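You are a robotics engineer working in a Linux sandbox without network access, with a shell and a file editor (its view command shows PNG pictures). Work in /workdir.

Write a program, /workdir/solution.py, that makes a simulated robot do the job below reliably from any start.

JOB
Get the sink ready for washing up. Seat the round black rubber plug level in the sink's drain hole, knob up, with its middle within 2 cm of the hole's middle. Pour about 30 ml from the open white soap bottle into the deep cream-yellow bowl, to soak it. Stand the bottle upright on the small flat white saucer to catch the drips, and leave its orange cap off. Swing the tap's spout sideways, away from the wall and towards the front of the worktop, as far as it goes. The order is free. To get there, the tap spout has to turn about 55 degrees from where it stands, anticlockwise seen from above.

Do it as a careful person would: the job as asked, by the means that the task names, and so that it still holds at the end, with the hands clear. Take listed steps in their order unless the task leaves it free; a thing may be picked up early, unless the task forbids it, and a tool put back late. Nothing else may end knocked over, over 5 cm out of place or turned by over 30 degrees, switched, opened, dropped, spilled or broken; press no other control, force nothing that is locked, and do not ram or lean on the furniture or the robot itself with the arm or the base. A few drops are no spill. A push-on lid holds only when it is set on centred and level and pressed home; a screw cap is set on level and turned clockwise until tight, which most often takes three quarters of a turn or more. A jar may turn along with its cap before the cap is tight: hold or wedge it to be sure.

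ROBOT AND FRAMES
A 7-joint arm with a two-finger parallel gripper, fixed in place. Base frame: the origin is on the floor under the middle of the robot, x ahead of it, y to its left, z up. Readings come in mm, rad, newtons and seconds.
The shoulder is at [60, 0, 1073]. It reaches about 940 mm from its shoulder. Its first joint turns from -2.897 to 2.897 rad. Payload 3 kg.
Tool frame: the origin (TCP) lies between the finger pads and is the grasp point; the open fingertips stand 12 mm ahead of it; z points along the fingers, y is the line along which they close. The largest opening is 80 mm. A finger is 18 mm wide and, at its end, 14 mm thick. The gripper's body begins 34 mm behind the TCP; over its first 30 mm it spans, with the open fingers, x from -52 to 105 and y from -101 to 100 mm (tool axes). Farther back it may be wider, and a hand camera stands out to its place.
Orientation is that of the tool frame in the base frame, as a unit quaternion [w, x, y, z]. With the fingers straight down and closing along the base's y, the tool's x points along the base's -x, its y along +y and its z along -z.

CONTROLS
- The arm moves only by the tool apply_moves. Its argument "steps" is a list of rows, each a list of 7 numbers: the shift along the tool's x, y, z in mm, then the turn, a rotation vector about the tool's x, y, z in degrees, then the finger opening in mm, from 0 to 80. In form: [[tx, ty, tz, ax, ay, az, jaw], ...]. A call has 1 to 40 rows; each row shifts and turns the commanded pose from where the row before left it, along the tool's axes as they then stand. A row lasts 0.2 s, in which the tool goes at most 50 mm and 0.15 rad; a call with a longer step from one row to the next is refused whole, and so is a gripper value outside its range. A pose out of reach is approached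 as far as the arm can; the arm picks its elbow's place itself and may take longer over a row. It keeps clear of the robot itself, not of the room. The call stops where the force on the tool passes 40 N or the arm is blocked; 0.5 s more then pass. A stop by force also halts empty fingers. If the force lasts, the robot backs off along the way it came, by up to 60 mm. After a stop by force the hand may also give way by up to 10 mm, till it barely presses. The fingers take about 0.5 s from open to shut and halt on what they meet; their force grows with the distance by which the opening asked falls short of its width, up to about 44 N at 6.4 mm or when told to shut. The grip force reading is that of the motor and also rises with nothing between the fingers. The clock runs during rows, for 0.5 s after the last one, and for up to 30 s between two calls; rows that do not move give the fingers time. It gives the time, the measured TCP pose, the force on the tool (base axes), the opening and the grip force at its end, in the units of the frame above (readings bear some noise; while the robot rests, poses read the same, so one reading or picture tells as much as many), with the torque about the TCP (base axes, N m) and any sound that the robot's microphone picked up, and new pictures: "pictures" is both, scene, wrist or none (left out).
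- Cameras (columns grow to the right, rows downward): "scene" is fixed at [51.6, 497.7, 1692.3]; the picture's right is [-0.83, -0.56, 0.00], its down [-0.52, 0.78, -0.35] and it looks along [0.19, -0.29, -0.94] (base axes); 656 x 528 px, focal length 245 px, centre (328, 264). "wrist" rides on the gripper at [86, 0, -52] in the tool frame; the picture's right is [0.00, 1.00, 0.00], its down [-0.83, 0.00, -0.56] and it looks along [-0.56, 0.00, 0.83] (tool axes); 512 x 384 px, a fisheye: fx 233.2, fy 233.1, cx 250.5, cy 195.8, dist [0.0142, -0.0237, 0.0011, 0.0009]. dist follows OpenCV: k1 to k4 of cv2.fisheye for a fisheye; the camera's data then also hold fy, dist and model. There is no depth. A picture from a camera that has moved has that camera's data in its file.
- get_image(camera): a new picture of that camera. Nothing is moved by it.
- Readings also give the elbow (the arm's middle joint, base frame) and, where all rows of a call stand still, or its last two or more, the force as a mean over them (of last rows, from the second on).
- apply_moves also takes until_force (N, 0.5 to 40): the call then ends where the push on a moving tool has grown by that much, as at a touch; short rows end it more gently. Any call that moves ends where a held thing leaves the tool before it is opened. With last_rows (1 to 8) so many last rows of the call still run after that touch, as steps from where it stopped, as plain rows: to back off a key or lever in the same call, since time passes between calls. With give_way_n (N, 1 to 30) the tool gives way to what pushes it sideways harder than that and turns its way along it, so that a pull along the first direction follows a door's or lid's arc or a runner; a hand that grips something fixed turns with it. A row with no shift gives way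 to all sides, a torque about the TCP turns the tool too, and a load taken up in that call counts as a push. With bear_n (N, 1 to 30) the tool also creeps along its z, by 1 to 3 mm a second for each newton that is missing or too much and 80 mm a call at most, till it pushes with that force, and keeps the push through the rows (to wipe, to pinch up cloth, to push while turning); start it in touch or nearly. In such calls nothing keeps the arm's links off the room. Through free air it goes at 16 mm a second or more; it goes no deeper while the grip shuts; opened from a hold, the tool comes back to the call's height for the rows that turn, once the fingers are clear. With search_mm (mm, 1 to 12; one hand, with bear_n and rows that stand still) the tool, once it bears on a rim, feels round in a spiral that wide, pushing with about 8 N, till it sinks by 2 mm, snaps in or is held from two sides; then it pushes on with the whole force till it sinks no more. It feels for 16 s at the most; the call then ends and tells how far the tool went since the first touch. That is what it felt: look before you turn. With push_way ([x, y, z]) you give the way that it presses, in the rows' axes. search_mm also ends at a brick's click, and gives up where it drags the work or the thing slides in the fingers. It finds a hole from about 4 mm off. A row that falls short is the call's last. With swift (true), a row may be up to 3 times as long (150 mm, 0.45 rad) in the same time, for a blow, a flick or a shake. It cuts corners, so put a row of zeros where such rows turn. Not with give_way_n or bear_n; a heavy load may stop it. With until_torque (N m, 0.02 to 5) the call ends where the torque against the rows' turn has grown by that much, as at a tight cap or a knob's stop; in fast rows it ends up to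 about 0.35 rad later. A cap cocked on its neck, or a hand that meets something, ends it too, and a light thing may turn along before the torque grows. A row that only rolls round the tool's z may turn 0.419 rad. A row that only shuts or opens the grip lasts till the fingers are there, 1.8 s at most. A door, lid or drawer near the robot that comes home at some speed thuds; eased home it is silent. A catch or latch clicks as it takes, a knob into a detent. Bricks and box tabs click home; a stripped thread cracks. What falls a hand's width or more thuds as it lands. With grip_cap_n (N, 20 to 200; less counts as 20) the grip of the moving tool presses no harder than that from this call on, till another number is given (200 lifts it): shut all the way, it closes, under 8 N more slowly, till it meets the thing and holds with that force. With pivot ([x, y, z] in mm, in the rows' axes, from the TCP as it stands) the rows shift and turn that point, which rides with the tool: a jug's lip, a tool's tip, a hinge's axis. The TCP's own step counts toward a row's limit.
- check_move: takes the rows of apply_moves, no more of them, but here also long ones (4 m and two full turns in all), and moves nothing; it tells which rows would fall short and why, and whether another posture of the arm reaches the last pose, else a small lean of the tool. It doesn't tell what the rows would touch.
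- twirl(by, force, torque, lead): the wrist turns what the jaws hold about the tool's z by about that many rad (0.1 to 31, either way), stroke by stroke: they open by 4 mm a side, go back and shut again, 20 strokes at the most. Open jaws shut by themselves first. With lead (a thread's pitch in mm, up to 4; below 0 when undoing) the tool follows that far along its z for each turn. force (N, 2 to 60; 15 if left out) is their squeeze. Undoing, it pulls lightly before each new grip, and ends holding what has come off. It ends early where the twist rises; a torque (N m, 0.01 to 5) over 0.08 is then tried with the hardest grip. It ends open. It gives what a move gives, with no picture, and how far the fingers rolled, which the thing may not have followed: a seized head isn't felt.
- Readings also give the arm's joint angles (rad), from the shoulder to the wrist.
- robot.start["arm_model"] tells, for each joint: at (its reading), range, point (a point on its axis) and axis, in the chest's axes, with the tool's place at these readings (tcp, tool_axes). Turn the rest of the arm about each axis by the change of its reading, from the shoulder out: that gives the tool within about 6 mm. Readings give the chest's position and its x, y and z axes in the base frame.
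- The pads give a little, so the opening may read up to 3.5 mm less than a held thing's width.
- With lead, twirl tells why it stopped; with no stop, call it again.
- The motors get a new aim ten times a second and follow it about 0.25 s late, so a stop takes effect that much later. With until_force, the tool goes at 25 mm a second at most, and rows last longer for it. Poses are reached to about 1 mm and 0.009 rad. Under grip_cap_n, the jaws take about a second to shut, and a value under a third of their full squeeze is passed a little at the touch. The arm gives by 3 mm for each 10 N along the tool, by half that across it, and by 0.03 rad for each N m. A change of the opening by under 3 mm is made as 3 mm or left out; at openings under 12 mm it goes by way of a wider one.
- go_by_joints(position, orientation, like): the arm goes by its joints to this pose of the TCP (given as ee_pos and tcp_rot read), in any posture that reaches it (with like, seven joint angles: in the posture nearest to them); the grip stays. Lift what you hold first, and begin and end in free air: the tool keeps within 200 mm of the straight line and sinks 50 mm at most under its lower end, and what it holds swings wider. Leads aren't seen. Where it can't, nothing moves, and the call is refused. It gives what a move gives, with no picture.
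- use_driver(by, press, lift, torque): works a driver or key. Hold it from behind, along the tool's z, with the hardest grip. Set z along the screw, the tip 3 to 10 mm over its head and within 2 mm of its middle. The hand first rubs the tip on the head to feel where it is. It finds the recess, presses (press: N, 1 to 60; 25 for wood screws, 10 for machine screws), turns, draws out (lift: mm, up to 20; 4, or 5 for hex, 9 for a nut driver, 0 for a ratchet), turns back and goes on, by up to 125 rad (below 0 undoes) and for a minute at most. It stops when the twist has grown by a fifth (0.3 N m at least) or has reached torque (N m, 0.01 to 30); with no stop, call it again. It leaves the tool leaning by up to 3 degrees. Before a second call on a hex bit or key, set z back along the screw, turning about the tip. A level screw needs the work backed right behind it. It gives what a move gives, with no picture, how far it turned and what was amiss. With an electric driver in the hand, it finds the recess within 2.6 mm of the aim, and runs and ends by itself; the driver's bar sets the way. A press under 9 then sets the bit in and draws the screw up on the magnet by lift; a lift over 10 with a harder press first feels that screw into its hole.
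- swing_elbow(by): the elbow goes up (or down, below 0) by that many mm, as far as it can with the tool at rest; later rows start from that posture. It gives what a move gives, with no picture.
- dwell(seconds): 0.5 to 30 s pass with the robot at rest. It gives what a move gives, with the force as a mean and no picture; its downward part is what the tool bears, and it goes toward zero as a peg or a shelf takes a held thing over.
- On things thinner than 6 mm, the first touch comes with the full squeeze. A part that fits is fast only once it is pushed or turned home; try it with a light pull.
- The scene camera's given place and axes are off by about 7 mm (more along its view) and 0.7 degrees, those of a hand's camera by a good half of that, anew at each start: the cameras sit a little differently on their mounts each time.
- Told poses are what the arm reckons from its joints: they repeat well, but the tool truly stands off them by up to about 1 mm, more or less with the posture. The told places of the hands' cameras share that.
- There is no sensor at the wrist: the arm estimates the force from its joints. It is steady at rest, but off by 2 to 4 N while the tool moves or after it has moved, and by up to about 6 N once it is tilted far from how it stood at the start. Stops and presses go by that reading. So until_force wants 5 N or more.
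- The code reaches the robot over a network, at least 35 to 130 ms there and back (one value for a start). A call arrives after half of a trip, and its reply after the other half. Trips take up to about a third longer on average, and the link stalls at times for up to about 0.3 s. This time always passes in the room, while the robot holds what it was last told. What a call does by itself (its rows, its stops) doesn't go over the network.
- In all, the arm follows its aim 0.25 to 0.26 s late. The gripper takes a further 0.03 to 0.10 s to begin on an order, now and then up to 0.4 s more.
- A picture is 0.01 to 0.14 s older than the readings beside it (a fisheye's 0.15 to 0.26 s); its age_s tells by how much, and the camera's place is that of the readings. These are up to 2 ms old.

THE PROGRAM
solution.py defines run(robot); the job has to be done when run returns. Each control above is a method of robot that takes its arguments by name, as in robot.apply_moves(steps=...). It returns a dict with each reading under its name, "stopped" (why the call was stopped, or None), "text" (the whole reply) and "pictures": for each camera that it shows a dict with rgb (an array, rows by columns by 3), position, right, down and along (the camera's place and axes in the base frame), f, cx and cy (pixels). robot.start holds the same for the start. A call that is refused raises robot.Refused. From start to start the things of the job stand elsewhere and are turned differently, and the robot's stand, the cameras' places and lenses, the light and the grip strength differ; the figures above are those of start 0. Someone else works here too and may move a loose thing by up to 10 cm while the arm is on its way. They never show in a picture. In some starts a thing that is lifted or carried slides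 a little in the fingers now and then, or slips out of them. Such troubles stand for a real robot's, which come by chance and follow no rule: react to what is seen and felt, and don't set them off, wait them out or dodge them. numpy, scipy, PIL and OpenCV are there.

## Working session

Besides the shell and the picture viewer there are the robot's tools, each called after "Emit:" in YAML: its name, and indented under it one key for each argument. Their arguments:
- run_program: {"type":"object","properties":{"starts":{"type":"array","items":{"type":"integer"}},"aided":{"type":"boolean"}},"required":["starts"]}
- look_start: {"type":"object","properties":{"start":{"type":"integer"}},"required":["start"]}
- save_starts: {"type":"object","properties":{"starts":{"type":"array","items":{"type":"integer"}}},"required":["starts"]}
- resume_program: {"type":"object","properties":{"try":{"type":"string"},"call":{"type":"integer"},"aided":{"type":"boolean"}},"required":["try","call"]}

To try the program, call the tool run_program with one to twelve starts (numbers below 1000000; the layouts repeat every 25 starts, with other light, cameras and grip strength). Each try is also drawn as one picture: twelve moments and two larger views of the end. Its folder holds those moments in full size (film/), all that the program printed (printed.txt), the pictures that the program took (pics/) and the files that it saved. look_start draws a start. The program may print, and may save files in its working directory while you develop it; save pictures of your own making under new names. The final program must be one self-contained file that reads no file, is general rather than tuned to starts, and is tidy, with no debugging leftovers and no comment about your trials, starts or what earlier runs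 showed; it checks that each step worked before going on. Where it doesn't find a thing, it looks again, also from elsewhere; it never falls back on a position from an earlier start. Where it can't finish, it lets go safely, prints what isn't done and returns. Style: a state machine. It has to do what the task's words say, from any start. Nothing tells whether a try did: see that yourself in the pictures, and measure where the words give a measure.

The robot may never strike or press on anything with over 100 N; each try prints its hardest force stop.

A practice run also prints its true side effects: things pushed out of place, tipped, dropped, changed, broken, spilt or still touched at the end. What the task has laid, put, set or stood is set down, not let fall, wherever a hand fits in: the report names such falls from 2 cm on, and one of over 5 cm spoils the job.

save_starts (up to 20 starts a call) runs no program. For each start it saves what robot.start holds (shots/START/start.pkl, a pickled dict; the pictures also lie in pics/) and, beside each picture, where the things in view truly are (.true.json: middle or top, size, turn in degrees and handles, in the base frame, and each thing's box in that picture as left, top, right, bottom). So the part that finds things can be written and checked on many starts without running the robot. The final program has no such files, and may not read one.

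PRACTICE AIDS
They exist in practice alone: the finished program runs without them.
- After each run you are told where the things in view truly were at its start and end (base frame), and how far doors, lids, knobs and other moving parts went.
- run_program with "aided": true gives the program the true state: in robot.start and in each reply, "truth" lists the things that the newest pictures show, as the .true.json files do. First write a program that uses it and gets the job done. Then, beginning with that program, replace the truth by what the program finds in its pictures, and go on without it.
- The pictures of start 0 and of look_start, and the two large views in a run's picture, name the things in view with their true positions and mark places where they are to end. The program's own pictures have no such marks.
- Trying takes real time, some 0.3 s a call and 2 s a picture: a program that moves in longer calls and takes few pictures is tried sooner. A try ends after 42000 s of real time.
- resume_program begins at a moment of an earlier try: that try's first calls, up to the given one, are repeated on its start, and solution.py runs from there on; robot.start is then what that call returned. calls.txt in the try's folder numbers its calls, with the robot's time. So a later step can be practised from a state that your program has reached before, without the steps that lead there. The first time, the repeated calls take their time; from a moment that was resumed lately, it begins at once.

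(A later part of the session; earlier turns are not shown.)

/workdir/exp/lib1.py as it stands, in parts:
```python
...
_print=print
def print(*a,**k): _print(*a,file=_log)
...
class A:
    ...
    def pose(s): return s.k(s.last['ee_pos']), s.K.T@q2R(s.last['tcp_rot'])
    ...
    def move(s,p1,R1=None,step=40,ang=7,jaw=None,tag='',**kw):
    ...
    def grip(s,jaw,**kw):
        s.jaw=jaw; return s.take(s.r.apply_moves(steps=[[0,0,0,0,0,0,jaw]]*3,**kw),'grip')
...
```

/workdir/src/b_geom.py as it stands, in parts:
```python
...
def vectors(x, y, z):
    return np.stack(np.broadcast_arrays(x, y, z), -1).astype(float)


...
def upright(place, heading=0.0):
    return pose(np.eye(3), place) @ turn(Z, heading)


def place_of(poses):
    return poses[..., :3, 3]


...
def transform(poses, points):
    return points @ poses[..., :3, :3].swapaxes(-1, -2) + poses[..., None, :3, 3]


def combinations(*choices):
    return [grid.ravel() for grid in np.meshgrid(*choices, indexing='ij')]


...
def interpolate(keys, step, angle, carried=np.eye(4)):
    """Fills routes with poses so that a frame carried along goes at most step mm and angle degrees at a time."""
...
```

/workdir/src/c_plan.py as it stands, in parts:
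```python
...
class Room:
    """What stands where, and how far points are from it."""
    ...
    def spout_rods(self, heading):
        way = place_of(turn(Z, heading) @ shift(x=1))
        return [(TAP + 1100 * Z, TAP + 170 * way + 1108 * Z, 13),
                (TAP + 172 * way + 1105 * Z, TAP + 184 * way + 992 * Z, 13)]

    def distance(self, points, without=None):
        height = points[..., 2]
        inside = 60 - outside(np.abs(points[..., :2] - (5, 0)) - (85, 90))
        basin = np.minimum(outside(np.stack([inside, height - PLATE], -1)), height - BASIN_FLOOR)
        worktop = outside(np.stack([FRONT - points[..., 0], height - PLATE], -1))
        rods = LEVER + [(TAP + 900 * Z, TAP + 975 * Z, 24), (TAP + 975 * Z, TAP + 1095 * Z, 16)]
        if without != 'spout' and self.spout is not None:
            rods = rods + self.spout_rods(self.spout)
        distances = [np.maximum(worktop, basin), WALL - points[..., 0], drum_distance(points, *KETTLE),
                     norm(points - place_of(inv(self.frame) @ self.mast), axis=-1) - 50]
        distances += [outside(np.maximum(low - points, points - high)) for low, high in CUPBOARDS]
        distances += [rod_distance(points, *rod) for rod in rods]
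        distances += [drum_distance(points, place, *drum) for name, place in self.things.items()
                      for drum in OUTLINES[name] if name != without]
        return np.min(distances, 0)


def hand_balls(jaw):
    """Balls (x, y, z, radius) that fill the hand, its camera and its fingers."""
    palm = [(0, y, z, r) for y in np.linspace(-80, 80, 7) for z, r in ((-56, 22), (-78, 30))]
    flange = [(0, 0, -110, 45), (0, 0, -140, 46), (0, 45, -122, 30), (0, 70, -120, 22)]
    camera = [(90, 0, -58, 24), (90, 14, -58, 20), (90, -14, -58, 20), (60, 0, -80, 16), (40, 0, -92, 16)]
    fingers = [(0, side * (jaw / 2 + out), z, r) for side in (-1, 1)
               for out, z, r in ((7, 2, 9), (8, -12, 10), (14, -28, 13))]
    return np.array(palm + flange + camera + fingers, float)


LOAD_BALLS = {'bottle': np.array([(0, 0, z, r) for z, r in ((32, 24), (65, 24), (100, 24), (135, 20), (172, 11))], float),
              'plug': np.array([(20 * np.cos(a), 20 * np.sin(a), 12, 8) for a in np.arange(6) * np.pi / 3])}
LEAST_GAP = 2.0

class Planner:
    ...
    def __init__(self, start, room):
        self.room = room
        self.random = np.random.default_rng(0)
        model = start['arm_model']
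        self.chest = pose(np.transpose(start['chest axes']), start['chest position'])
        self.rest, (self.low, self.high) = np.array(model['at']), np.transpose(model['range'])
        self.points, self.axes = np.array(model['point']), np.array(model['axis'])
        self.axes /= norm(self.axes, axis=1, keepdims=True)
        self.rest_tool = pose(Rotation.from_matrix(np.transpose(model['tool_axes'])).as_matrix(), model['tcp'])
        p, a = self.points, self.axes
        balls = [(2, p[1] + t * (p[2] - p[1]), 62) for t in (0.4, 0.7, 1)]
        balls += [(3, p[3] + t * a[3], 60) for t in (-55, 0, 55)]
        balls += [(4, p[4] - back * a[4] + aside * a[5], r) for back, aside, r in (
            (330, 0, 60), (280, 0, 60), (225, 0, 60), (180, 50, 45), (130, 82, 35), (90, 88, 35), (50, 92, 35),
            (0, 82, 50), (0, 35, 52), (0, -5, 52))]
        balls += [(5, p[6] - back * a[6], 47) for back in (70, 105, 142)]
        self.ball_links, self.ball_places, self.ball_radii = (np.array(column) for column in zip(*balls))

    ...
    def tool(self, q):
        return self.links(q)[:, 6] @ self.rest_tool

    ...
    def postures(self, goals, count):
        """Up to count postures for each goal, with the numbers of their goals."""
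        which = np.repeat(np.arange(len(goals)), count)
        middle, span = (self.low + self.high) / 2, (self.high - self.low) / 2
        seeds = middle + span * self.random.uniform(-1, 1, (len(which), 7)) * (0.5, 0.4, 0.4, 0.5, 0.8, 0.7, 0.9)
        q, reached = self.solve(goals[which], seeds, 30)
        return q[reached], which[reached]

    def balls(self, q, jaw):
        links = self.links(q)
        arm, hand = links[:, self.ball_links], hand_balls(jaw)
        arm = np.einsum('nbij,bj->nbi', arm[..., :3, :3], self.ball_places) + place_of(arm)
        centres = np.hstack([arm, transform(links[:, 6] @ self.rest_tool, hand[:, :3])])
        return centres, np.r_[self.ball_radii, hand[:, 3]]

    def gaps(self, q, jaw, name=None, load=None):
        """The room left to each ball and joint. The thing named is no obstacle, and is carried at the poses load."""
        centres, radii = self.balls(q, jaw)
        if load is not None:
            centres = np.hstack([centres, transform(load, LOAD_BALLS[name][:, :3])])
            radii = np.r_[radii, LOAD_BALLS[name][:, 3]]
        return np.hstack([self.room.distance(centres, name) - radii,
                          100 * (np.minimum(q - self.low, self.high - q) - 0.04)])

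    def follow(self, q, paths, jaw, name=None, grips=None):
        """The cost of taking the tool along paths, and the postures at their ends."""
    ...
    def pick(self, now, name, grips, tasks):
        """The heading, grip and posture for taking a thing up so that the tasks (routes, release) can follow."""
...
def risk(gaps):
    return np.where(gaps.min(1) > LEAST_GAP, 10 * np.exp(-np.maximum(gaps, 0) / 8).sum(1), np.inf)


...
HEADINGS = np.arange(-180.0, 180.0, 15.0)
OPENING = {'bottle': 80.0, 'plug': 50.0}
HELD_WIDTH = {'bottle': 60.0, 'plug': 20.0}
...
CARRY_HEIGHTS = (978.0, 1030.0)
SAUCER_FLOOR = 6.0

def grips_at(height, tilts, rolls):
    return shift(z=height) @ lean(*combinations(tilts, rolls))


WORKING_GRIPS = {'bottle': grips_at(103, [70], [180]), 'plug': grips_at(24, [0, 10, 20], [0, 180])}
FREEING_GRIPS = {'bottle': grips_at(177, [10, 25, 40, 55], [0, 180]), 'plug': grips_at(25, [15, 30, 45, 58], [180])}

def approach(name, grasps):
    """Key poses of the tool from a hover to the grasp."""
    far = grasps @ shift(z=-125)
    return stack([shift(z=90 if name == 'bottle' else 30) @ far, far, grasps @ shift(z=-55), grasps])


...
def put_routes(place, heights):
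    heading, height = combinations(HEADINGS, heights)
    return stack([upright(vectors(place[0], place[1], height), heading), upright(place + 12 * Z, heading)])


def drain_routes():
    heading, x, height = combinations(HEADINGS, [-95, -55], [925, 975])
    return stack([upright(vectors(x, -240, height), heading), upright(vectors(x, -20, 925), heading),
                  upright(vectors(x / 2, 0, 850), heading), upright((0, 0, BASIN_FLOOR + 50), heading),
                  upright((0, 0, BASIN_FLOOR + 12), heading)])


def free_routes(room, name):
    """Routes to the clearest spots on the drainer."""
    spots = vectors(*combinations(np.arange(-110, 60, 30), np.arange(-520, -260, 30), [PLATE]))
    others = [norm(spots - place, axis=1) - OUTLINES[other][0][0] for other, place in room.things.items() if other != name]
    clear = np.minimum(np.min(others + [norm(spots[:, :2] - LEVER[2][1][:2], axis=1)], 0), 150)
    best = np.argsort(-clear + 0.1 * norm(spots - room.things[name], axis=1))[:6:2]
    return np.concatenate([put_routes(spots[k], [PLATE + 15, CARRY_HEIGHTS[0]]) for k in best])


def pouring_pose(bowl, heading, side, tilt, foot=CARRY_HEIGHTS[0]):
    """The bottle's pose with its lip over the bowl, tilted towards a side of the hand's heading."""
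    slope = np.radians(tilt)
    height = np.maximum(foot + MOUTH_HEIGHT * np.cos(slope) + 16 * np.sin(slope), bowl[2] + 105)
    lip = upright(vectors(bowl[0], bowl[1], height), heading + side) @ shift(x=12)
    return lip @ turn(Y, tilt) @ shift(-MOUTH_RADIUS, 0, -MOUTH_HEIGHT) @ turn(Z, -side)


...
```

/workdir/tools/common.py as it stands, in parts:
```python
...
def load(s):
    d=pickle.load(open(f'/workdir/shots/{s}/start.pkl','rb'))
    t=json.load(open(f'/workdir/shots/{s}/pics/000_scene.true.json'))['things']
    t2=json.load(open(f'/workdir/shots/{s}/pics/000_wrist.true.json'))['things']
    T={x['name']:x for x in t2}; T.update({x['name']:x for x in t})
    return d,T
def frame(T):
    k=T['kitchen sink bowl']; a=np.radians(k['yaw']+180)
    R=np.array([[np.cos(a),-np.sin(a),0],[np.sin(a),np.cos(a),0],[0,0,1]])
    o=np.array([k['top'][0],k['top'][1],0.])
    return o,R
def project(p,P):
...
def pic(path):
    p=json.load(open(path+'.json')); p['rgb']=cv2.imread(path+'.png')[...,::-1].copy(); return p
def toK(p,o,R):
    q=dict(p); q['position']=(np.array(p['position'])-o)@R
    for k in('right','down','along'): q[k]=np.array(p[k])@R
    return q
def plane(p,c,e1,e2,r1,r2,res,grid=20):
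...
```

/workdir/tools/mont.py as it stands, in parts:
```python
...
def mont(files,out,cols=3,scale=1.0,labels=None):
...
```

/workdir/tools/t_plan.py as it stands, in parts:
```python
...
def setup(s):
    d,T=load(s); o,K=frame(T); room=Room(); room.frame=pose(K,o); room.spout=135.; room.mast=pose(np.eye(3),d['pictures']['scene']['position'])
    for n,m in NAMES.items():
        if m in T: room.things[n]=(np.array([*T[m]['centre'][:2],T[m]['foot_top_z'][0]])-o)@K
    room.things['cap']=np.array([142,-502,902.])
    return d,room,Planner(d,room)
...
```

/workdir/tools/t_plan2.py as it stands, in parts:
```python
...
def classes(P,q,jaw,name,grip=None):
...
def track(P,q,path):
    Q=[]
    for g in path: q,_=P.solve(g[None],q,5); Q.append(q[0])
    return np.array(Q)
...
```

```bash
cd /workdir; python3 - <<'E'
s=open('src/c_plan.py').read()
s=s.replace('''    def distance(self, points, without=None):
''','''    def distance(self, points, without=None, slack=0.0):
        """Distances to the nearest obstacle; slack is added to those from the worktop and the basin."""
''').replace("distances = [np.maximum(worktop, basin), WALL","distances = [np.maximum(worktop, basin) + slack, WALL")
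s=s.replace('''        return np.hstack([self.room.distance(centres, name) - radii,
''','''        slack = 25.0 * (np.arange(len(radii)) >= len(self.ball_radii) + FINGER_BALLS) if name else 0.0
        return np.hstack([self.room.distance(centres, name, slack) - radii,
''')
s=s.replace("LEAST_GAP = 2.0","FINGER_BALLS = len(hand_balls(0)) - 6\nLEAST_GAP = 2.0")
s=s.replace("grips_at(25, [15, 30, 45, 58], [180])","grips_at(25, [30, 50, 70], [0, 180])")
s=s.replace("heading, x, height = combinations(HEADINGS, [-95, -55], [925, 975])","heading, x, height = combinations(HEADINGS, [-110, -65], [925, 975])")
open('src/c_plan.py','w').write(s)
E
cat > /tmp/d.py <<'E'
import sys; sys.path.insert(0,'tools'); sys.argv=sys.argv[:1]
exec(open('tools/t_plan2.py').read())
for s,name in((4,'bottle'),(8,'plug')):
    d,room,P=setup(s); q=np.array(d['joint angles']); th=room.things
    r=P.pick(q,name,FREEING_GRIPS[name],[]); print(r and (r[0],r[3]))
    h,G,qh,c=r
    Q=track(P,qh[None],interpolate(approach(name,upright(P.room.things[name],h)@G),20,10)); print(classes(P,Q,OPENING[name],name), np.degrees(np.arccos(-G[2,2])),G[1,1])
    print(P.gaps(Q[-1:],HELD_WIDTH[name],name,P.tool(Q[-1:])@inv(G)))
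    rt=free_routes(room,name); print(np.unique(place_of(rt[:,1]),axis=0))
E
python3 /tmp/d.py
```

```text
(np.float64(45.0), np.float64(0.4539809455889381))
{} 54.99999999999998 -1.0000000000000002
[[313. 385. 387. 319. 314. 307. 216. 192. 176. 137. 124. 136. 155. 178. 191. 183. 150. 181. 215.  80.  86.  76.  83.  79.  86.  88.  94. 102. 106. 118. 122. 136. 141. 102. 125. 146. 167.  83.  93.
   83. 108. 120.  49.  59.  69.  84.  92. 103.  22.   8.   7.  28.  60. 219. 156. 276.  92. 150. 124.  75.]]
[[-110. -340.  914.]
 [-110. -280.  914.]
 [ -80. -310.  914.]]
(np.float64(-30.0), np.float64(24.309698414831907))
{'lever': 14, 'bowl': 2, 'room': 2} 70.00000000000001 -1.0
[[366. 388. 314. 341. 304. 272. 257. 275. 261. 232. 184. 145. 106.  52.  78. 107.  36.  48.  61.  23.  25.  22.  22.  22.  22.  22.  22.  22.  22.  22.  22.  11.   3.  18.  27.  37.  31.  14.  18.
   22.  43.  59.  40.  44.  46.  35.  31.  27.  29.  29.  29.  29.  29.  29. 205. 111. 269. 119.  41. 106. 248.]]
[[  10. -520.  914.]
 [  40. -520.  914.]
 [  40. -490.  914.]]
```

```bash
cd /workdir; python3 - <<'E'
s=open('src/c_plan.py').read()
old=s[s.index("def free_routes("):s.index("def pouring_pose")]
new='''def free_routes(room, name):
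    """Routes to the clearest spots on the drainer."""
    spots = vectors(*combinations(np.arange(-110, 50, 50), np.arange(-520, -250, 50), [PLATE]))
    clear = [norm(spots - place, axis=1) - OUTLINES[other][0][0] for other, place in room.things.items() if other != name]
    clear = np.min(clear + [norm(spots[:, :2] - LEVER[2][1][:2], axis=1)], 0)
    best = np.argsort(0.2 * norm(spots - room.things[name], axis=1) - np.minimum(clear, 130))[:3]
    return np.concatenate([put_routes(spots[k], (PLATE + 15,) + CARRY_HEIGHTS) for k in best])


'''
s=s.replace(old,new)
open('src/c_plan.py','w').write(s)
E
cat > /tmp/d.py <<'E'
import sys; sys.path.insert(0,'tools'); sys.argv=sys.argv[:1]
exec(open('tools/t_plan2.py').read())
d,room,P=setup(8); q=np.array(d['joint angles']); th=room.things; th['bottle']=th['saucer']; name='plug'
for tilt in (20,30,40,50,60,70):
  for roll in(0,180):
    for h in (-75,-60,-45,-30,-15,0,15):
        G=grips_at(25,[tilt],[roll])[0]; g=upright(th[name],h)@G
        qq,_=P.postures(g[None],20)
        if len(qq)==0: continue
        c,_=P.follow(qq,np.tile(interpolate(approach(name,g)[[3,3,2,1,0]],30,18),(len(qq),1,1,1)),50,name)
        if np.isfinite(c.min()): print(tilt,roll,h,'%.1f'%c.min(),classes(P,qq[c.argmin()][None],50,name))
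E
python3 /tmp/d.py
export OMP_NUM_THREADS=1; (python3 tools/t_plan2.py $(seq 0 12) > /tmp/a.txt 2>&1 &  python3 tools/t_plan2.py $(seq 13 24) > /tmp/b.txt 2>&1; wait); cat /tmp/a.txt /tmp/b.txt | sed "s/[':.]//g; s/  */ /g" | grep -E 'plug|FREE|^4 '
```

```text
60 180 -30 28.2 {'lever': 3, 'bowl': 2, 'room': 2}
70 180 -30 23.9 {'lever': 14, 'bowl': 2, 'room': 2}
0 plug [ 24 -253] h-30 tilt9 roll0 c22 {lever 19, room 19} -> h-45 [ -65 -240 925] {lever 22, spout 22, room 10}
1 plug [-122 -280] h120 tilt20 roll180 c14 {} -> h-135 [-110 -240 975] {spout 3, room 3}
2 plug [ 44 -252] h-30 tilt20 roll0 c60 {lever 13, room 13} -> h-45 [ -65 -240 925] {lever 13, room 0, jl 18}
3 plug [ -79 -297] h-150 tilt20 roll180 c11 {} -> h-135 [-110 -240 925] {spout 3, room 3}
4 bottle [ 153 -260] None
4 FREE h45 tilt54 roll0 c14 {} -> h89 [ -60 -270 1030] {lever 4}
4 bottle [ -60 -270] h90 tilt70 roll180 c4 {} -> h59 [ -81 -508 1030] {bowl 24} -> h15 [ 8 -804 978] {saucer 15}
4 plug [ 21 -339] h30 tilt9 roll0 c16 {bowl 18} -> h-45 [ -65 -240 975] {spout 23, room 10, jl 23}
5 plug [ -40 -267] h-45 tilt9 roll0 c12 {} -> h-45 [ -65 -240 975] {spout 23, room 10, jl 19}
6 plug [ 18 -330] h90 tilt20 roll180 c18 {lever 15} -> h-135 [-110 -240 975] {spout 3, room 3}
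7 plug [-163 -247] h-135 tilt20 roll180 c11 {} -> h-135 [-110 -240 925] {spout 3, room 3}
8 plug [ 78 -238] None
8 FREE None
9 plug [-143 -360] h165 tilt20 roll180 c12 {} -> h-135 [-110 -240 925] {spout 3, room 3}
10 plug [ -95 -279] h-135 tilt9 roll180 c14 {} -> h15 [-110 -240 925] {spout 22, room 16}
11 plug [-163 -254] h-75 tilt9 roll0 c12 {} -> h-45 [ -65 -240 975] {spout 23, room 10}
12 plug [ 22 -237] h-30 tilt9 roll0 c15 {} -> h-45 [ -65 -240 925] {spout 22, room 10}
13 plug [ 92 -368] h135 tilt9 roll0 c18 {bowl 16, room 16} -> h-45 [ -65 -240 975] {lever 17, spout 23, room 10}
14 plug [-142 -305] h-90 tilt9 roll0 c13 {jl 20} -> h-45 [ -65 -240 975] {spout 23, room 10, jl 20}
15 plug [ -18 -254] h-15 tilt9 roll0 c13 {} -> h-45 [ -65 -240 975] {spout 23, room 10}
16 plug [ -18 -225] h-60 tilt9 roll0 c12 {} -> h-45 [ -65 -240 975] {spout 23, room 10}
17 plug [ -51 -311] h-45 tilt9 roll0 c13 {} -> h-45 [ -65 -240 975] {spout 23, room 10}
18 plug [ -74 -239] h-60 tilt9 roll180 c15 {} -> h15 [-110 -240 975] {spout 22, room 16, jl 21}
19 plug [ 72 -427] h-90 tilt9 roll180 c14 {} -> h15 [-110 -240 975] {spout 22, room 16}
20 FREE h60 tilt54 roll0 c5 {} -> h89 [ -10 -320 1030] {lever 17}
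20 plug [ -35 -226] h-15 tilt9 roll0 c12 {} -> h-45 [ -65 -240 975] {spout 23, room 10, jl 23}
21 plug [-124 -340] h-60 tilt9 roll0 c12 {jl 19} -> h-45 [ -65 -240 975] {spout 23, room 10, jl 20}
22 plug [ 78 -335] h105 tilt9 roll0 c15 {} -> h-45 [ -65 -240 925] {spout 22, room 10, jl 18}
23 plug [ -72 -300] h-60 tilt9 roll0 c12 {} -> h-45 [ -65 -240 975] {spout 23, room 10, jl 24}
24 plug [ -83 -343] h-60 tilt9 roll0 c12 {} -> h-45 [ -65 -240 975] {spout 23, room 10, jl 22}
```

```bash
cd /workdir; cat > exp/e6.py <<'E'
def run(robot):
    a=A(robot)
    p,R=a.pose()
    a.move([-150,60,1200],tool(45,0)); R=tool(90,0)
    a.grip(0)
    a.move([5,110,1200],R); a.move([5,110,960],R)
    for z in (897,880,862,850,835,820,805,790):
        a.move([5,100,z],R,step=30)
        r=a.move([5,175,z],R,step=4,until_force=7,tag='touch%d'%z)
        _print(z,a.pose()[0],r['force'],r['wrist_torque'])
        a.move([5,100,z],R,step=30)
    a.move([5,110,1200],R)
    a.move([-100,60,1200],tool(0,0)); R=tool(0,0)
    a.move([-30,40,1200],R);a.move([-30,40,960],R)
    for z in (897,862,850,835,820,790):
        a.move([-30,40,z],R,step=30)
        r=a.move([-170,40,z],R,step=4,until_force=7,tag='touch%d'%z)
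        _print(z,a.pose()[0],r['force'])
        a.move([-30,40,z],R,step=30)
    a.move([-20,20,770],R); r=a.move([-20,20,740],R,step=3,until_force=7); _print('floor',a.pose()[0])
    a.move([-30,40,1000],R)
E
cat exp/lib1.py exp/e6.py > solution.py; echo ok
```

```text
ok
```

Emit:
run_program:
  starts: [0]
  aided: true

```text
start 0: the program ran to its end; ended at 90 s after 53 calls; force stops 0; side effects: none; picture: runs/009_start0/film.png
truly, at the start (base frame, mm): sink plug middle [419.0, 446.0, 915.0], turned -13.0 degrees; kitchen sink bowl top [223.0, 608.0, 749.0], turned -135.0 degrees; dish soap bottle middle [551.0, 311.0, 996.0], turned 132.0 degrees; yellow cereal bowl middle [442.0, 234.0, 932.0], turned -136.0 degrees; saucer middle [722.0, 33.0, 912.0], turned -152.0 degrees; tap spout middle [395.0, 608.0, 1085.0], turned to 20.0 degrees (shut -10.0, open 75.0)
truly, at the end (base frame, mm): sink plug middle [419.0, 446.0, 915.0], turned -13.0 degrees; kitchen sink bowl top [223.0, 608.0, 749.0], turned -135.0 degrees; dish soap bottle middle [551.0, 311.0, 996.0], turned 132.0 degrees; yellow cereal bowl middle [442.0, 234.0, 932.0], turned -136.0 degrees; saucer middle [722.0, 33.0, 912.0], turned -152.0 degrees; tap spout middle [395.0, 608.0, 1085.0], turned to 20.0 degrees (shut -10.0, open 75.0); kitchen tap lever middle [465.0, 537.0, 1000.0], turned to -0.0 degrees (shut 0.0, open 28.0)
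truly, parts that move: tap spout turns from -10 (shut) to 75 (open) degrees: 20 at the start, 20 to 20 on the way, 20 at the end; kitchen tap lever turns from 0 (shut) to 28 (open) degrees: -0 at the start, -0 to -0 on the way, -0 at the end; sink cupboard door turns from 0 (shut) to 95 (open) degrees: 0 at the start, 0 to 0 on the way, 0 at the end
897 [  4.45 154.5  896.2 ] [0.8, -1.7, 2.5] [-0.05, 0.11, 0.07]
880 [  5.37 153.3  878.8 ] [-0.1, 0.8, 2.1] [-0.11, 0.05, 0.08]
862 [  4.67 146.23 862.4 ] [0.3, 1.4, 2.5] [-0.35, 0.08, -0.03]
850 [  5.73 111.51 849.5 ] [1.8, 0.6, 1.0] [-0.07, 0.18, 0.0]
835 [  5.16 111.51 835.3 ] [0.5, 1.2, 1.2] [-0.22, 0.19, 0.09]
820 [  5.87 110.95 820.5 ] [2.8, 0.2, 3.0] [-0.17, 0.35, 0.03]
805 [  6.22 110.45 805.7 ] [1.4, -0.7, 1.3] [-0.09, 0.14, 0.0]
790 [  5.52 110.03 790.1 ] [1.9, 0.3, 2.7] [-0.19, 0.15, 0.08]
897 [-150.26   39.53  896.7 ] [1.5, 1.5, 1.6]
862 [-132.94   40.02  862.9 ] [2.4, 2.6, 3.1]
850 [-75.52  40.02 851.3 ] [2.7, 1.3, 2.5]
835 [-54.16  40.31 835.6 ] [1.4, 1.5, 2.6]
820 [-50.42  40.09 819.5 ] [2.4, 1.5, 0.0]
790 [-49.14  40.8  789.6 ] [1.5, 2.7, 1.1]
floor [-20.15  19.02 770.3 ]
```

```bash
cd /workdir; tail -8 runs/009_start0/log.txt | cut -c1-260; grep touch850 runs/009_start0/log.txt | cut -c1-300; ls runs/009_start0/film
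```

```text
 t 86.1 p [-30.26  40.73 790.2 ] z [-0.  0. -1.] F [0.0, 0.7, 0.4] M [-0.31, 0.02, 0.13] w 0.0 34.1 q [ 1.17  0.67  0.22  1.9  -0.24  0.6   0.75] stop None
    err [-0.26  0.73  0.2 ] [-0.09  0.21 -0.39]
 t 86.8 p [-20.15  19.45 770.1 ] z [-0.  0. -1.] F [0.0, 1.1, 1.5] M [-0.18, 0.04, 0.07] w 0.0 33.6 q [ 1.15  0.71  0.2   1.9  -0.24  0.56  0.73] stop None
    err [-0.15 -0.55  0.1 ] [-0.19  0.17  0.08]
 t 88.0 p [-20.15  19.02 770.3 ] z [ 0. -0. -1.] F [0.5, 0.9, 1.7] M [-0.34, 0.0, 0.05] w 0.0 34.0 q [ 1.15  0.71  0.2   1.9  -0.25  0.56  0.73] stop stopped in row 3: the force on the tool changed by as much as was asked; the commanded pose now lies on the ro
    err [-0.15 -0.98 30.3 ] [ 0.09 -0.21  0.23]
 t 90.0 p [ -29.63   39.67 1000.3 ] z [ 0.  0. -1.] F [0.0, 0.0, 3.1] M [-0.14, 0.04, 0.02] w 0.0 33.8 q [ 1.1   0.31  0.31  1.86 -0.12  0.99  0.67] stop None
    err [ 0.37 -0.33  0.3 ] [-0.02 -0.26 -0.28]
touch850 t 29.3 p [  5.73 111.51 849.5 ] z [-0. -0. -1.] F [1.8, 0.6, 1.0] M [-0.07, 0.18, 0.0] w 0.0 34.0 q [ 1.18  0.75  0.32  1.59 -0.29  0.85 -0.75] stop stopped in row 5: the force on the tool changed by as much as was asked; the commanded pose now lies on the row's line, as far along as the to
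touch850 t 73.9 p [-75.52  40.02 851.3 ] z [-0.  0. -1.] F [2.7, 1.3, 2.5] M [-0.3, 0.28, -0.06] w 0.0 34.3 q [ 1.17  0.46  0.26  2.07 -0.19  0.63  0.77] stop stopped in row 14: the force on the tool changed by as much as was asked; the commanded pose now lies on the row's line, as far along as the 
00_0s.png
01_7s.png
02_20s.png
03_25s.png
04_31s.png
05_36s.png
06_48s.png
07_60s.png
08_68s.png
09_74s.png
10_85s.png
11_90s.png
```

View /workdir/runs/009_start0/film.png

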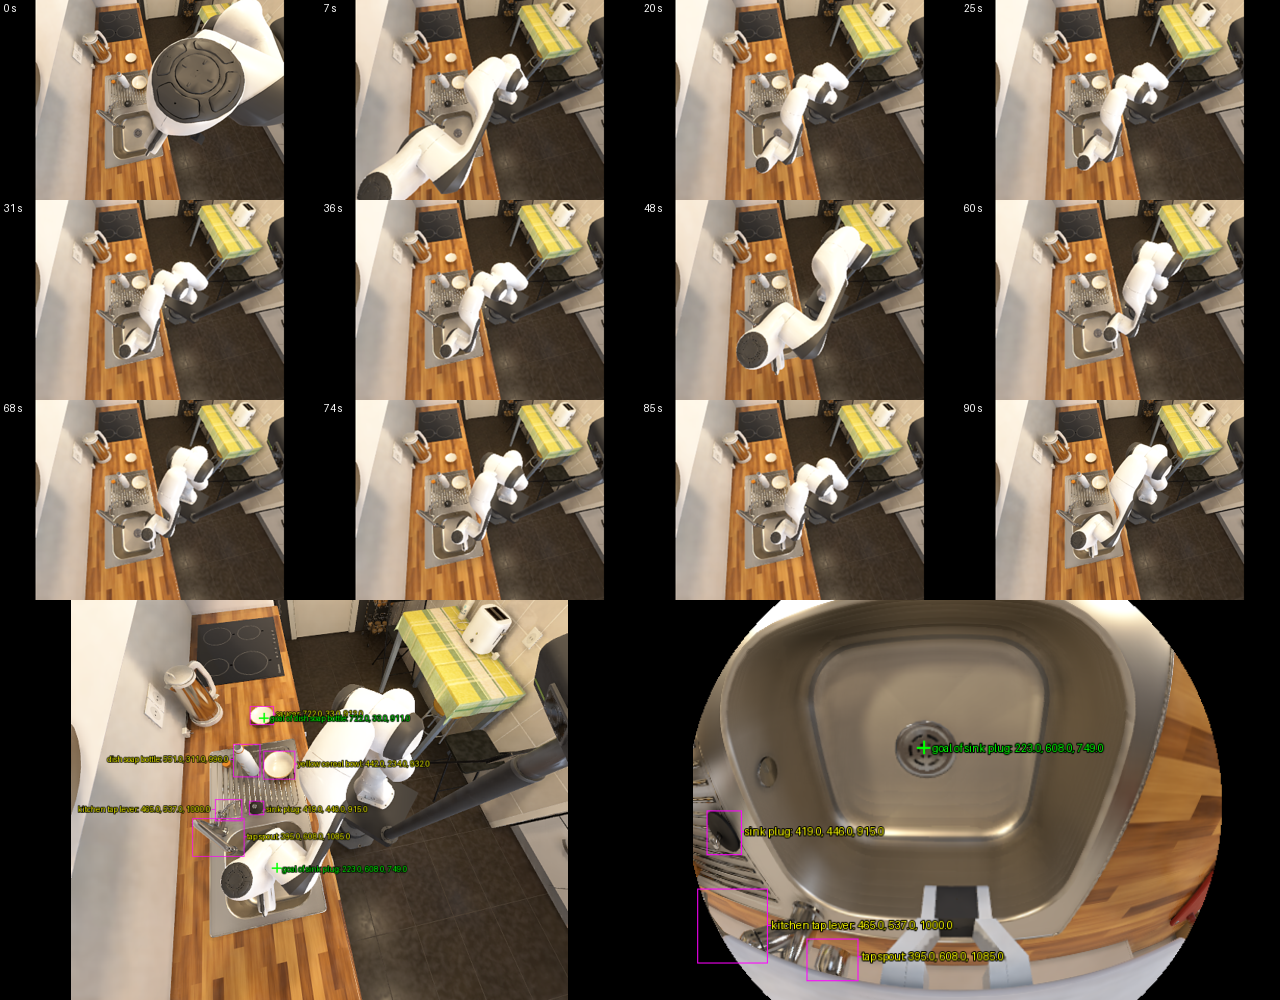

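```bash
cd /workdir; cat > /tmp/v.py <<'E'
import sys; sys.path.insert(0,'tools')
from common import *; from mont import mont
from scipy.spatial.transform import Rotation as Rot
ims=[];lab=[]
for s in range(40):
    d,T=load(s); p=d['pictures']['scene']; R=Rot.from_quat(np.roll(d['tcp_rot'],-1)).as_matrix(); c=np.array(d['ee_pos'])
    v=(np.array(p['position'])-c)@R; uv,ok=project(p,c+R@[0,0,-70])
    if not(60<uv[0]<600 and 20<uv[1]<480) : continue
    el=np.degrees(np.arctan2(-v[2]-70,np.hypot(v[0],v[1]))); 
    if el>45: continue
    n=v/np.linalg.norm(v); e1=np.cross([0,0,1],n); e1/=np.linalg.norm(e1)
    im=plane(p,c,R@e1,R@[0,0,-1],(-160,160),(-40,220),0.8,0)
    ims.append(im); lab.append('%d az%d el%d d%d'%(s,np.degrees(np.arctan2(v[1],v[0])),el,np.linalg.norm(v)))
print(lab); mont(ims[:16],'view/a.png',4,1,lab[:16])
E
python3 /tmp/v.py
```

```text
['1 az35 el35 d587', '4 az43 el14 d476', '5 az-98 el15 d983', '6 az125 el43 d285', '7 az-46 el31 d513', '8 az67 el16 d352', '9 az97 el7 d1132', '10 az28 el13 d352', '11 az59 el32 d667', '12 az49 el23 d829', '13 az52 el23 d417', '14 az27 el19 d438', '15 az82 el42 d307', '16 az-96 el25 d397', '17 az72 el23 d347', '19 az28 el35 d459', '20 az71 el31 d575', '21 az-90 el20 d944', '22 az34 el18 d557', '23 az60 el20 d728', '24 az39 el14 d332', '25 az-99 el18 d1061', '26 az-87 el21 d914', '28 az100 el8 d990', '29 az-79 el17 d1079', '30 az-102 el16 d1201', '31 az78 el13 d673', '33 az64 el12 d393', '34 az95 el11 d922', '36 az-91 el13 d1185', '37 az37 el29 d631', '39 az-105 el12 d1103']
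```

View /workdir/view/a.png

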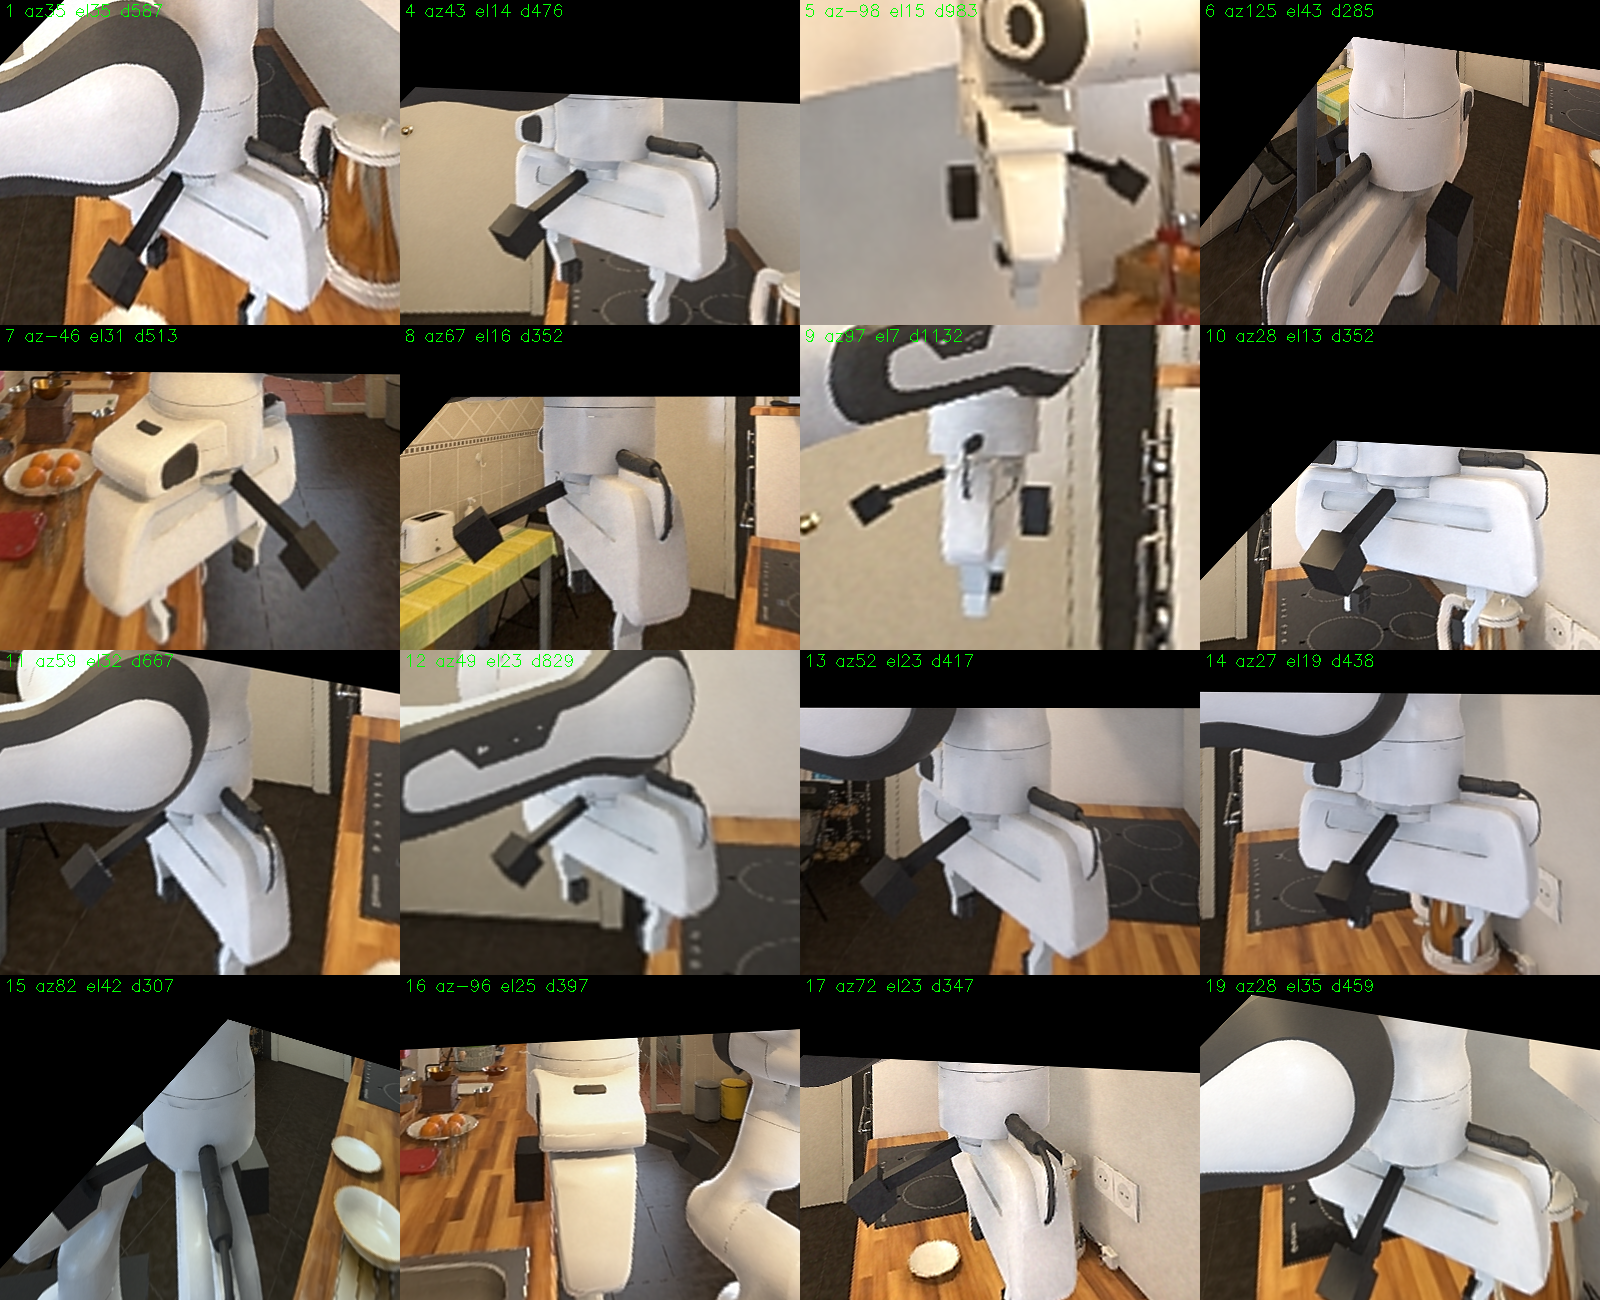

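```bash
cd /workdir
python3 - <<'E'
s=open('src/c_plan.py').read()
old=s[s.index("    palm = [(0, y"):s.index("LOAD_BALLS =")]
new='''    palm = [(0, y, z, r) for y in np.linspace(-82, 82, 7) for z, r in ((-53, 20), (-76, 24))]
    flange = [(0, 0, -112, 42), (0, 0, -140, 46), (0, -42, -126, 32), (0, -68, -120, 26), (0, 75, -106, 14)]
    box = [(-37, y, z, 17) for y in (-12, 12) for z in (-61, -82)]
    camera = [(91, 0, -69, 21), (62, 0, -84, 12), (42, 0, -95, 12)]
    fingers = [(0, side * (jaw / 2 + out), z, r) for side in (-1, 1)
               for out, z, r in ((7, 2, 9), (8, -12, 10), (14, -28, 13))]
    return np.array(palm + flange + box + camera + fingers, float)


'''
s=s.replace(old,new).replace("grips_at(25, [30, 50, 70], [0, 180])","grips_at(25, [25, 35, 45, 55], [0, 180])").replace("SAUCER_FLOOR = 6.0","SAUCER_FLOOR = 11.0")
s=s.replace("    return np.where(gaps.min(1) > LEAST_GAP, 10 * np.exp(-np.maximum(gaps, 0) / 8).sum(1), np.inf)","    each = np.exp(-np.maximum(gaps, 0) / 8)\n    return np.where(gaps.min(1) > LEAST_GAP, 20 * each.max(1) + 4 * each.sum(1), np.inf)")
open('src/c_plan.py','w').write(s)
E
cat > /tmp/v.py <<'E'
import sys; sys.path.insert(0,'tools'); sys.argv=sys.argv[:1]
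exec(open('tools/t_plan2.py').read())
from common import project,plane; from mont import mont
ims=[];lab=[]
for s in (5,9,21,16,7,10,13,23):
    d,room,P=setup(s); p=dict(d['pictures']['scene']); q=np.array([d['joint angles']])
    c,r=P.balls(q,80); c=transform(room.frame,c[0]); k=4
    im=cv2.resize(p['rgb'][...,::-1],None,fx=k,fy=k,interpolation=cv2.INTER_CUBIC); uv,ok=project(p,c); dist=(c-p['position'])@np.array(p['along'])
    for u,rr,dd,o in zip(uv,r,dist,ok):
        if o: cv2.circle(im,(int(u[0]*k+1.5),int(u[1]*k+1.5)),int(rr/dd*p['f']*k),(0,200,0),1)
    m=uv[len(P.ball_radii)+16]*k; h=int(260/dist[len(P.ball_radii)+16]*p['f']*k)
    im=cv2.getRectSubPix(im,(2*h,2*h),(float(m[0]),float(m[1]-h*.3))); ims.append(cv2.resize(im,(480,480),interpolation=cv2.INTER_AREA)); lab.append(s)
mont(ims,'view/a.png',4,1,lab)
E
python3 /tmp/v.py
```

```text
(no output)
```

View /workdir/view/a.png

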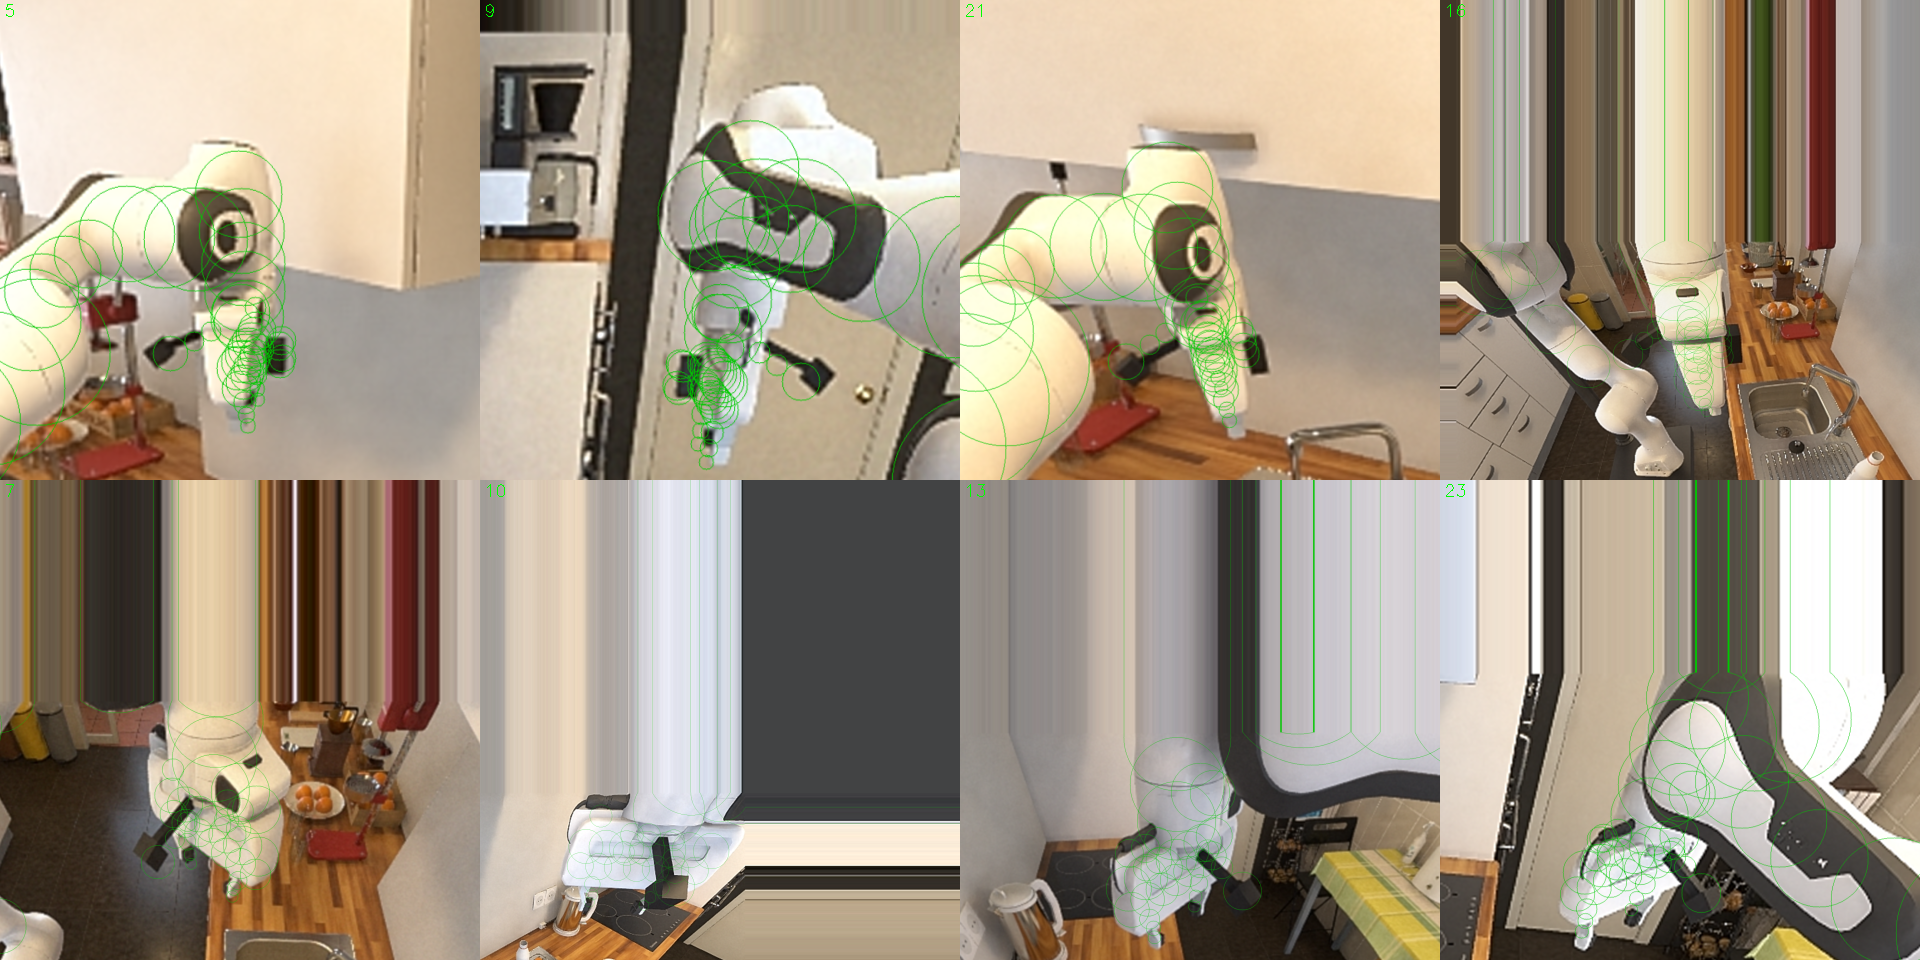

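```bash
cd /workdir; python3 - <<'E'
s=open('src/c_plan.py').read()
s=s.replace("    flange = [(0, 0, -112, 42), (0, 0, -140, 46), (0, -42, -126, 32), (0, -68, -120, 26), (0, 75, -106, 14)]\n",
"    flange = [(0, 0, -118, 44), (0, -42, -126, 34), (-14, -68, -120, 24), (14, -68, -120, 24), (0, 75, -106, 14)]\n    flange += [(0, 0, z, 48) for z in (-150, -185, -220, -255)]\n")
s=s.replace("        balls += [(5, p[6] - back * a[6], 47) for back in (70, 105, 142)]\n","")
open('src/c_plan.py','w').write(s)
E
cat > /tmp/v.py <<'E'
import sys; sys.path.insert(0,'tools'); sys.argv=sys.argv[:1]
exec(open('tools/t_plan2.py').read())
from common import *; from mont import mont
d,T=load(1); o,K=frame(T); room=Room()
ims=[];lab=[]
views=[toK(pic(f'runs/003_start1/pics/{i:03d}_wrist'),o,K) for i in (2,3,5,6,10,13)]
for s,tag in((13,'S3'),(5,'S3'),(0,'top'),(17,'top'),(13,'S1'),(9,'top')):
    D=pickle.load(open(f'runs/008_start{s}/pics.pkl','rb')); views.append(toK([p for p in D['pics'] if p['tag']==tag and p['cam']=='wrist'][0],D['o'],D['K']))
for p in views:
    k=5; im=cv2.resize(p['rgb'][...,::-1],None,fx=k,fy=k,interpolation=cv2.INTER_CUBIC)
    for a,b,r in LEVER+[(TAP + 900 * Z, TAP + 975 * Z, 24), (TAP + 975 * Z, TAP + 1095 * Z, 16)]+room.spout_rods(135):
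        for t in np.linspace(0,1,4):
            c=np.array(a)+t*(np.array(b)-a); uv,_=project(p,c); cv2.circle(im,(int(uv[0]*k+2),int(uv[1]*k+2)),int(r/norm(c-p['position'])*233*k),(0,220,0),1)
    c=np.array([120,-200,1000.]); uv,_=project(p,c); h=int(130/norm(c-p['position'])*233*k)
    ims.append(cv2.resize(cv2.getRectSubPix(im,(2*h,2*h),(float(uv[0]*k),float(uv[1]*k))),(480,480),interpolation=cv2.INTER_AREA))
mont(ims,'view/a.png',4,1)
E
python3 /tmp/v.py
export OMP_NUM_THREADS=1; (python3 tools/t_plan2.py $(seq 0 12) > /tmp/a.txt 2>&1 &  python3 tools/t_plan2.py $(seq 13 24) > /tmp/b.txt 2>&1; wait); cat /tmp/a.txt /tmp/b.txt | sed "s/[':.]//g; s/  */ /g" | grep -E 'plug|FREE|^4 |^13'
```

```text
0 plug [ 24 -253] h-45 tilt9 roll180 c22 {lever 18, room 19} -> h0 [-110 -240 925] {lever 18, spout 22, room 17, jl 20}
1 plug [-122 -280] h-120 tilt9 roll180 c10 {} -> h15 [-110 -240 975] {spout 22, room 19, jl 22}
2 plug [ 44 -252] h-45 tilt20 roll180 c40 {lever 12, room 12} -> h-59 [ -65 -240 925] {lever 11, spout 15, room 11}
3 plug [ -79 -297] h-45 tilt9 roll0 c8 {} -> h-45 [ -65 -240 975] {room 21}
4 bottle [ 153 -260] None
4 FREE h45 tilt54 roll0 c16 {} -> h89 [ -60 -270 1030] {lever 4}
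4 bottle [ -60 -270] h90 tilt70 roll180 c6 {} -> h90 [ -83 -507 1030] {bowl 24, jl 22} -> h15 [ 8 -804 978] {saucer 15}
4 plug [ 21 -339] h30 tilt9 roll0 c9 {lever 23} -> h-45 [ -65 -240 975] {room 22, jl 23}
5 plug [ -40 -267] h-45 tilt9 roll0 c7 {} -> h-45 [ -65 -240 975] {room 22, jl 19}
6 plug [ 18 -330] h45 tilt9 roll0 c12 {lever 19, bowl 19, room 24} -> h-45 [ -65 -240 975] {room 22, jl 21}
7 plug [-163 -247] h75 tilt9 roll0 c8 {} -> h-45 [ -65 -240 925] {room 20}
8 plug [ 78 -238] None
8 FREE None
9 plug [-143 -360] h75 tilt9 roll0 c7 {} -> h-45 [ -65 -240 975] {room 22}
10 plug [ -95 -279] h-45 tilt9 roll0 c7 {} -> h-45 [ -65 -240 975] {room 22, jl 18}
11 plug [-163 -254] h-75 tilt9 roll0 c7 {} -> h-45 [ -65 -240 975] {room 22, jl 24}
12 plug [ 22 -237] h-30 tilt20 roll0 c25 {lever 15, room 15} -> h45 [ -65 -240 925] {lever 21, spout 10, room 9}
13 bottle [ 37 -245] h-30 tilt70 roll180 c28 {} -> h-75 [ -61 -419 978] {lever 2} -> h-105 [-156 -659 978] {saucer 15}
13 plug [ 92 -368] h60 tilt9 roll0 c12 {bowl 19} -> h-45 [ -65 -240 975] {lever 19, room 22, jl 17}
14 plug [-142 -305] h-90 tilt9 roll0 c8 {jl 19} -> h-45 [ -65 -240 975] {room 22, jl 16}
15 plug [ -18 -254] h-15 tilt9 roll0 c9 {} -> h-45 [ -65 -240 975] {room 19}
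16 plug [ -18 -225] h-60 tilt9 roll0 c7 {} -> h-45 [ -65 -240 975] {room 22}
17 plug [ -51 -311] h-45 tilt9 roll0 c7 {} -> h-45 [ -65 -240 975] {room 22}
18 plug [ -74 -239] h-60 tilt9 roll0 c7 {} -> h-45 [ -65 -240 925] {room 22, jl 17}
19 plug [ 72 -427] h-15 tilt9 roll0 c7 {} -> h-45 [ -65 -240 975] {room 22, jl 16}
20 FREE h60 tilt54 roll0 c5 {} -> h89 [ -10 -320 1030] {lever 17}
20 plug [ -35 -226] h-30 tilt9 roll0 c7 {} -> h-45 [ -65 -240 975] {room 22, jl 21}
21 plug [-124 -340] h-120 tilt9 roll180 c10 {} -> h15 [-110 -240 975] {spout 22, room 20, jl 22}
22 plug [ 78 -335] h105 tilt9 roll0 c16 {lever 16, room 16} -> h-45 [ -65 -240 925] {lever 13, room 13, jl 18}
23 plug [ -72 -300] h-60 tilt9 roll0 c7 {} -> h-45 [ -65 -240 975] {room 22, jl 24}
24 plug [ -83 -343] h-60 tilt9 roll0 c7 {} -> h-45 [ -65 -240 925] {room 22, jl 17}
```

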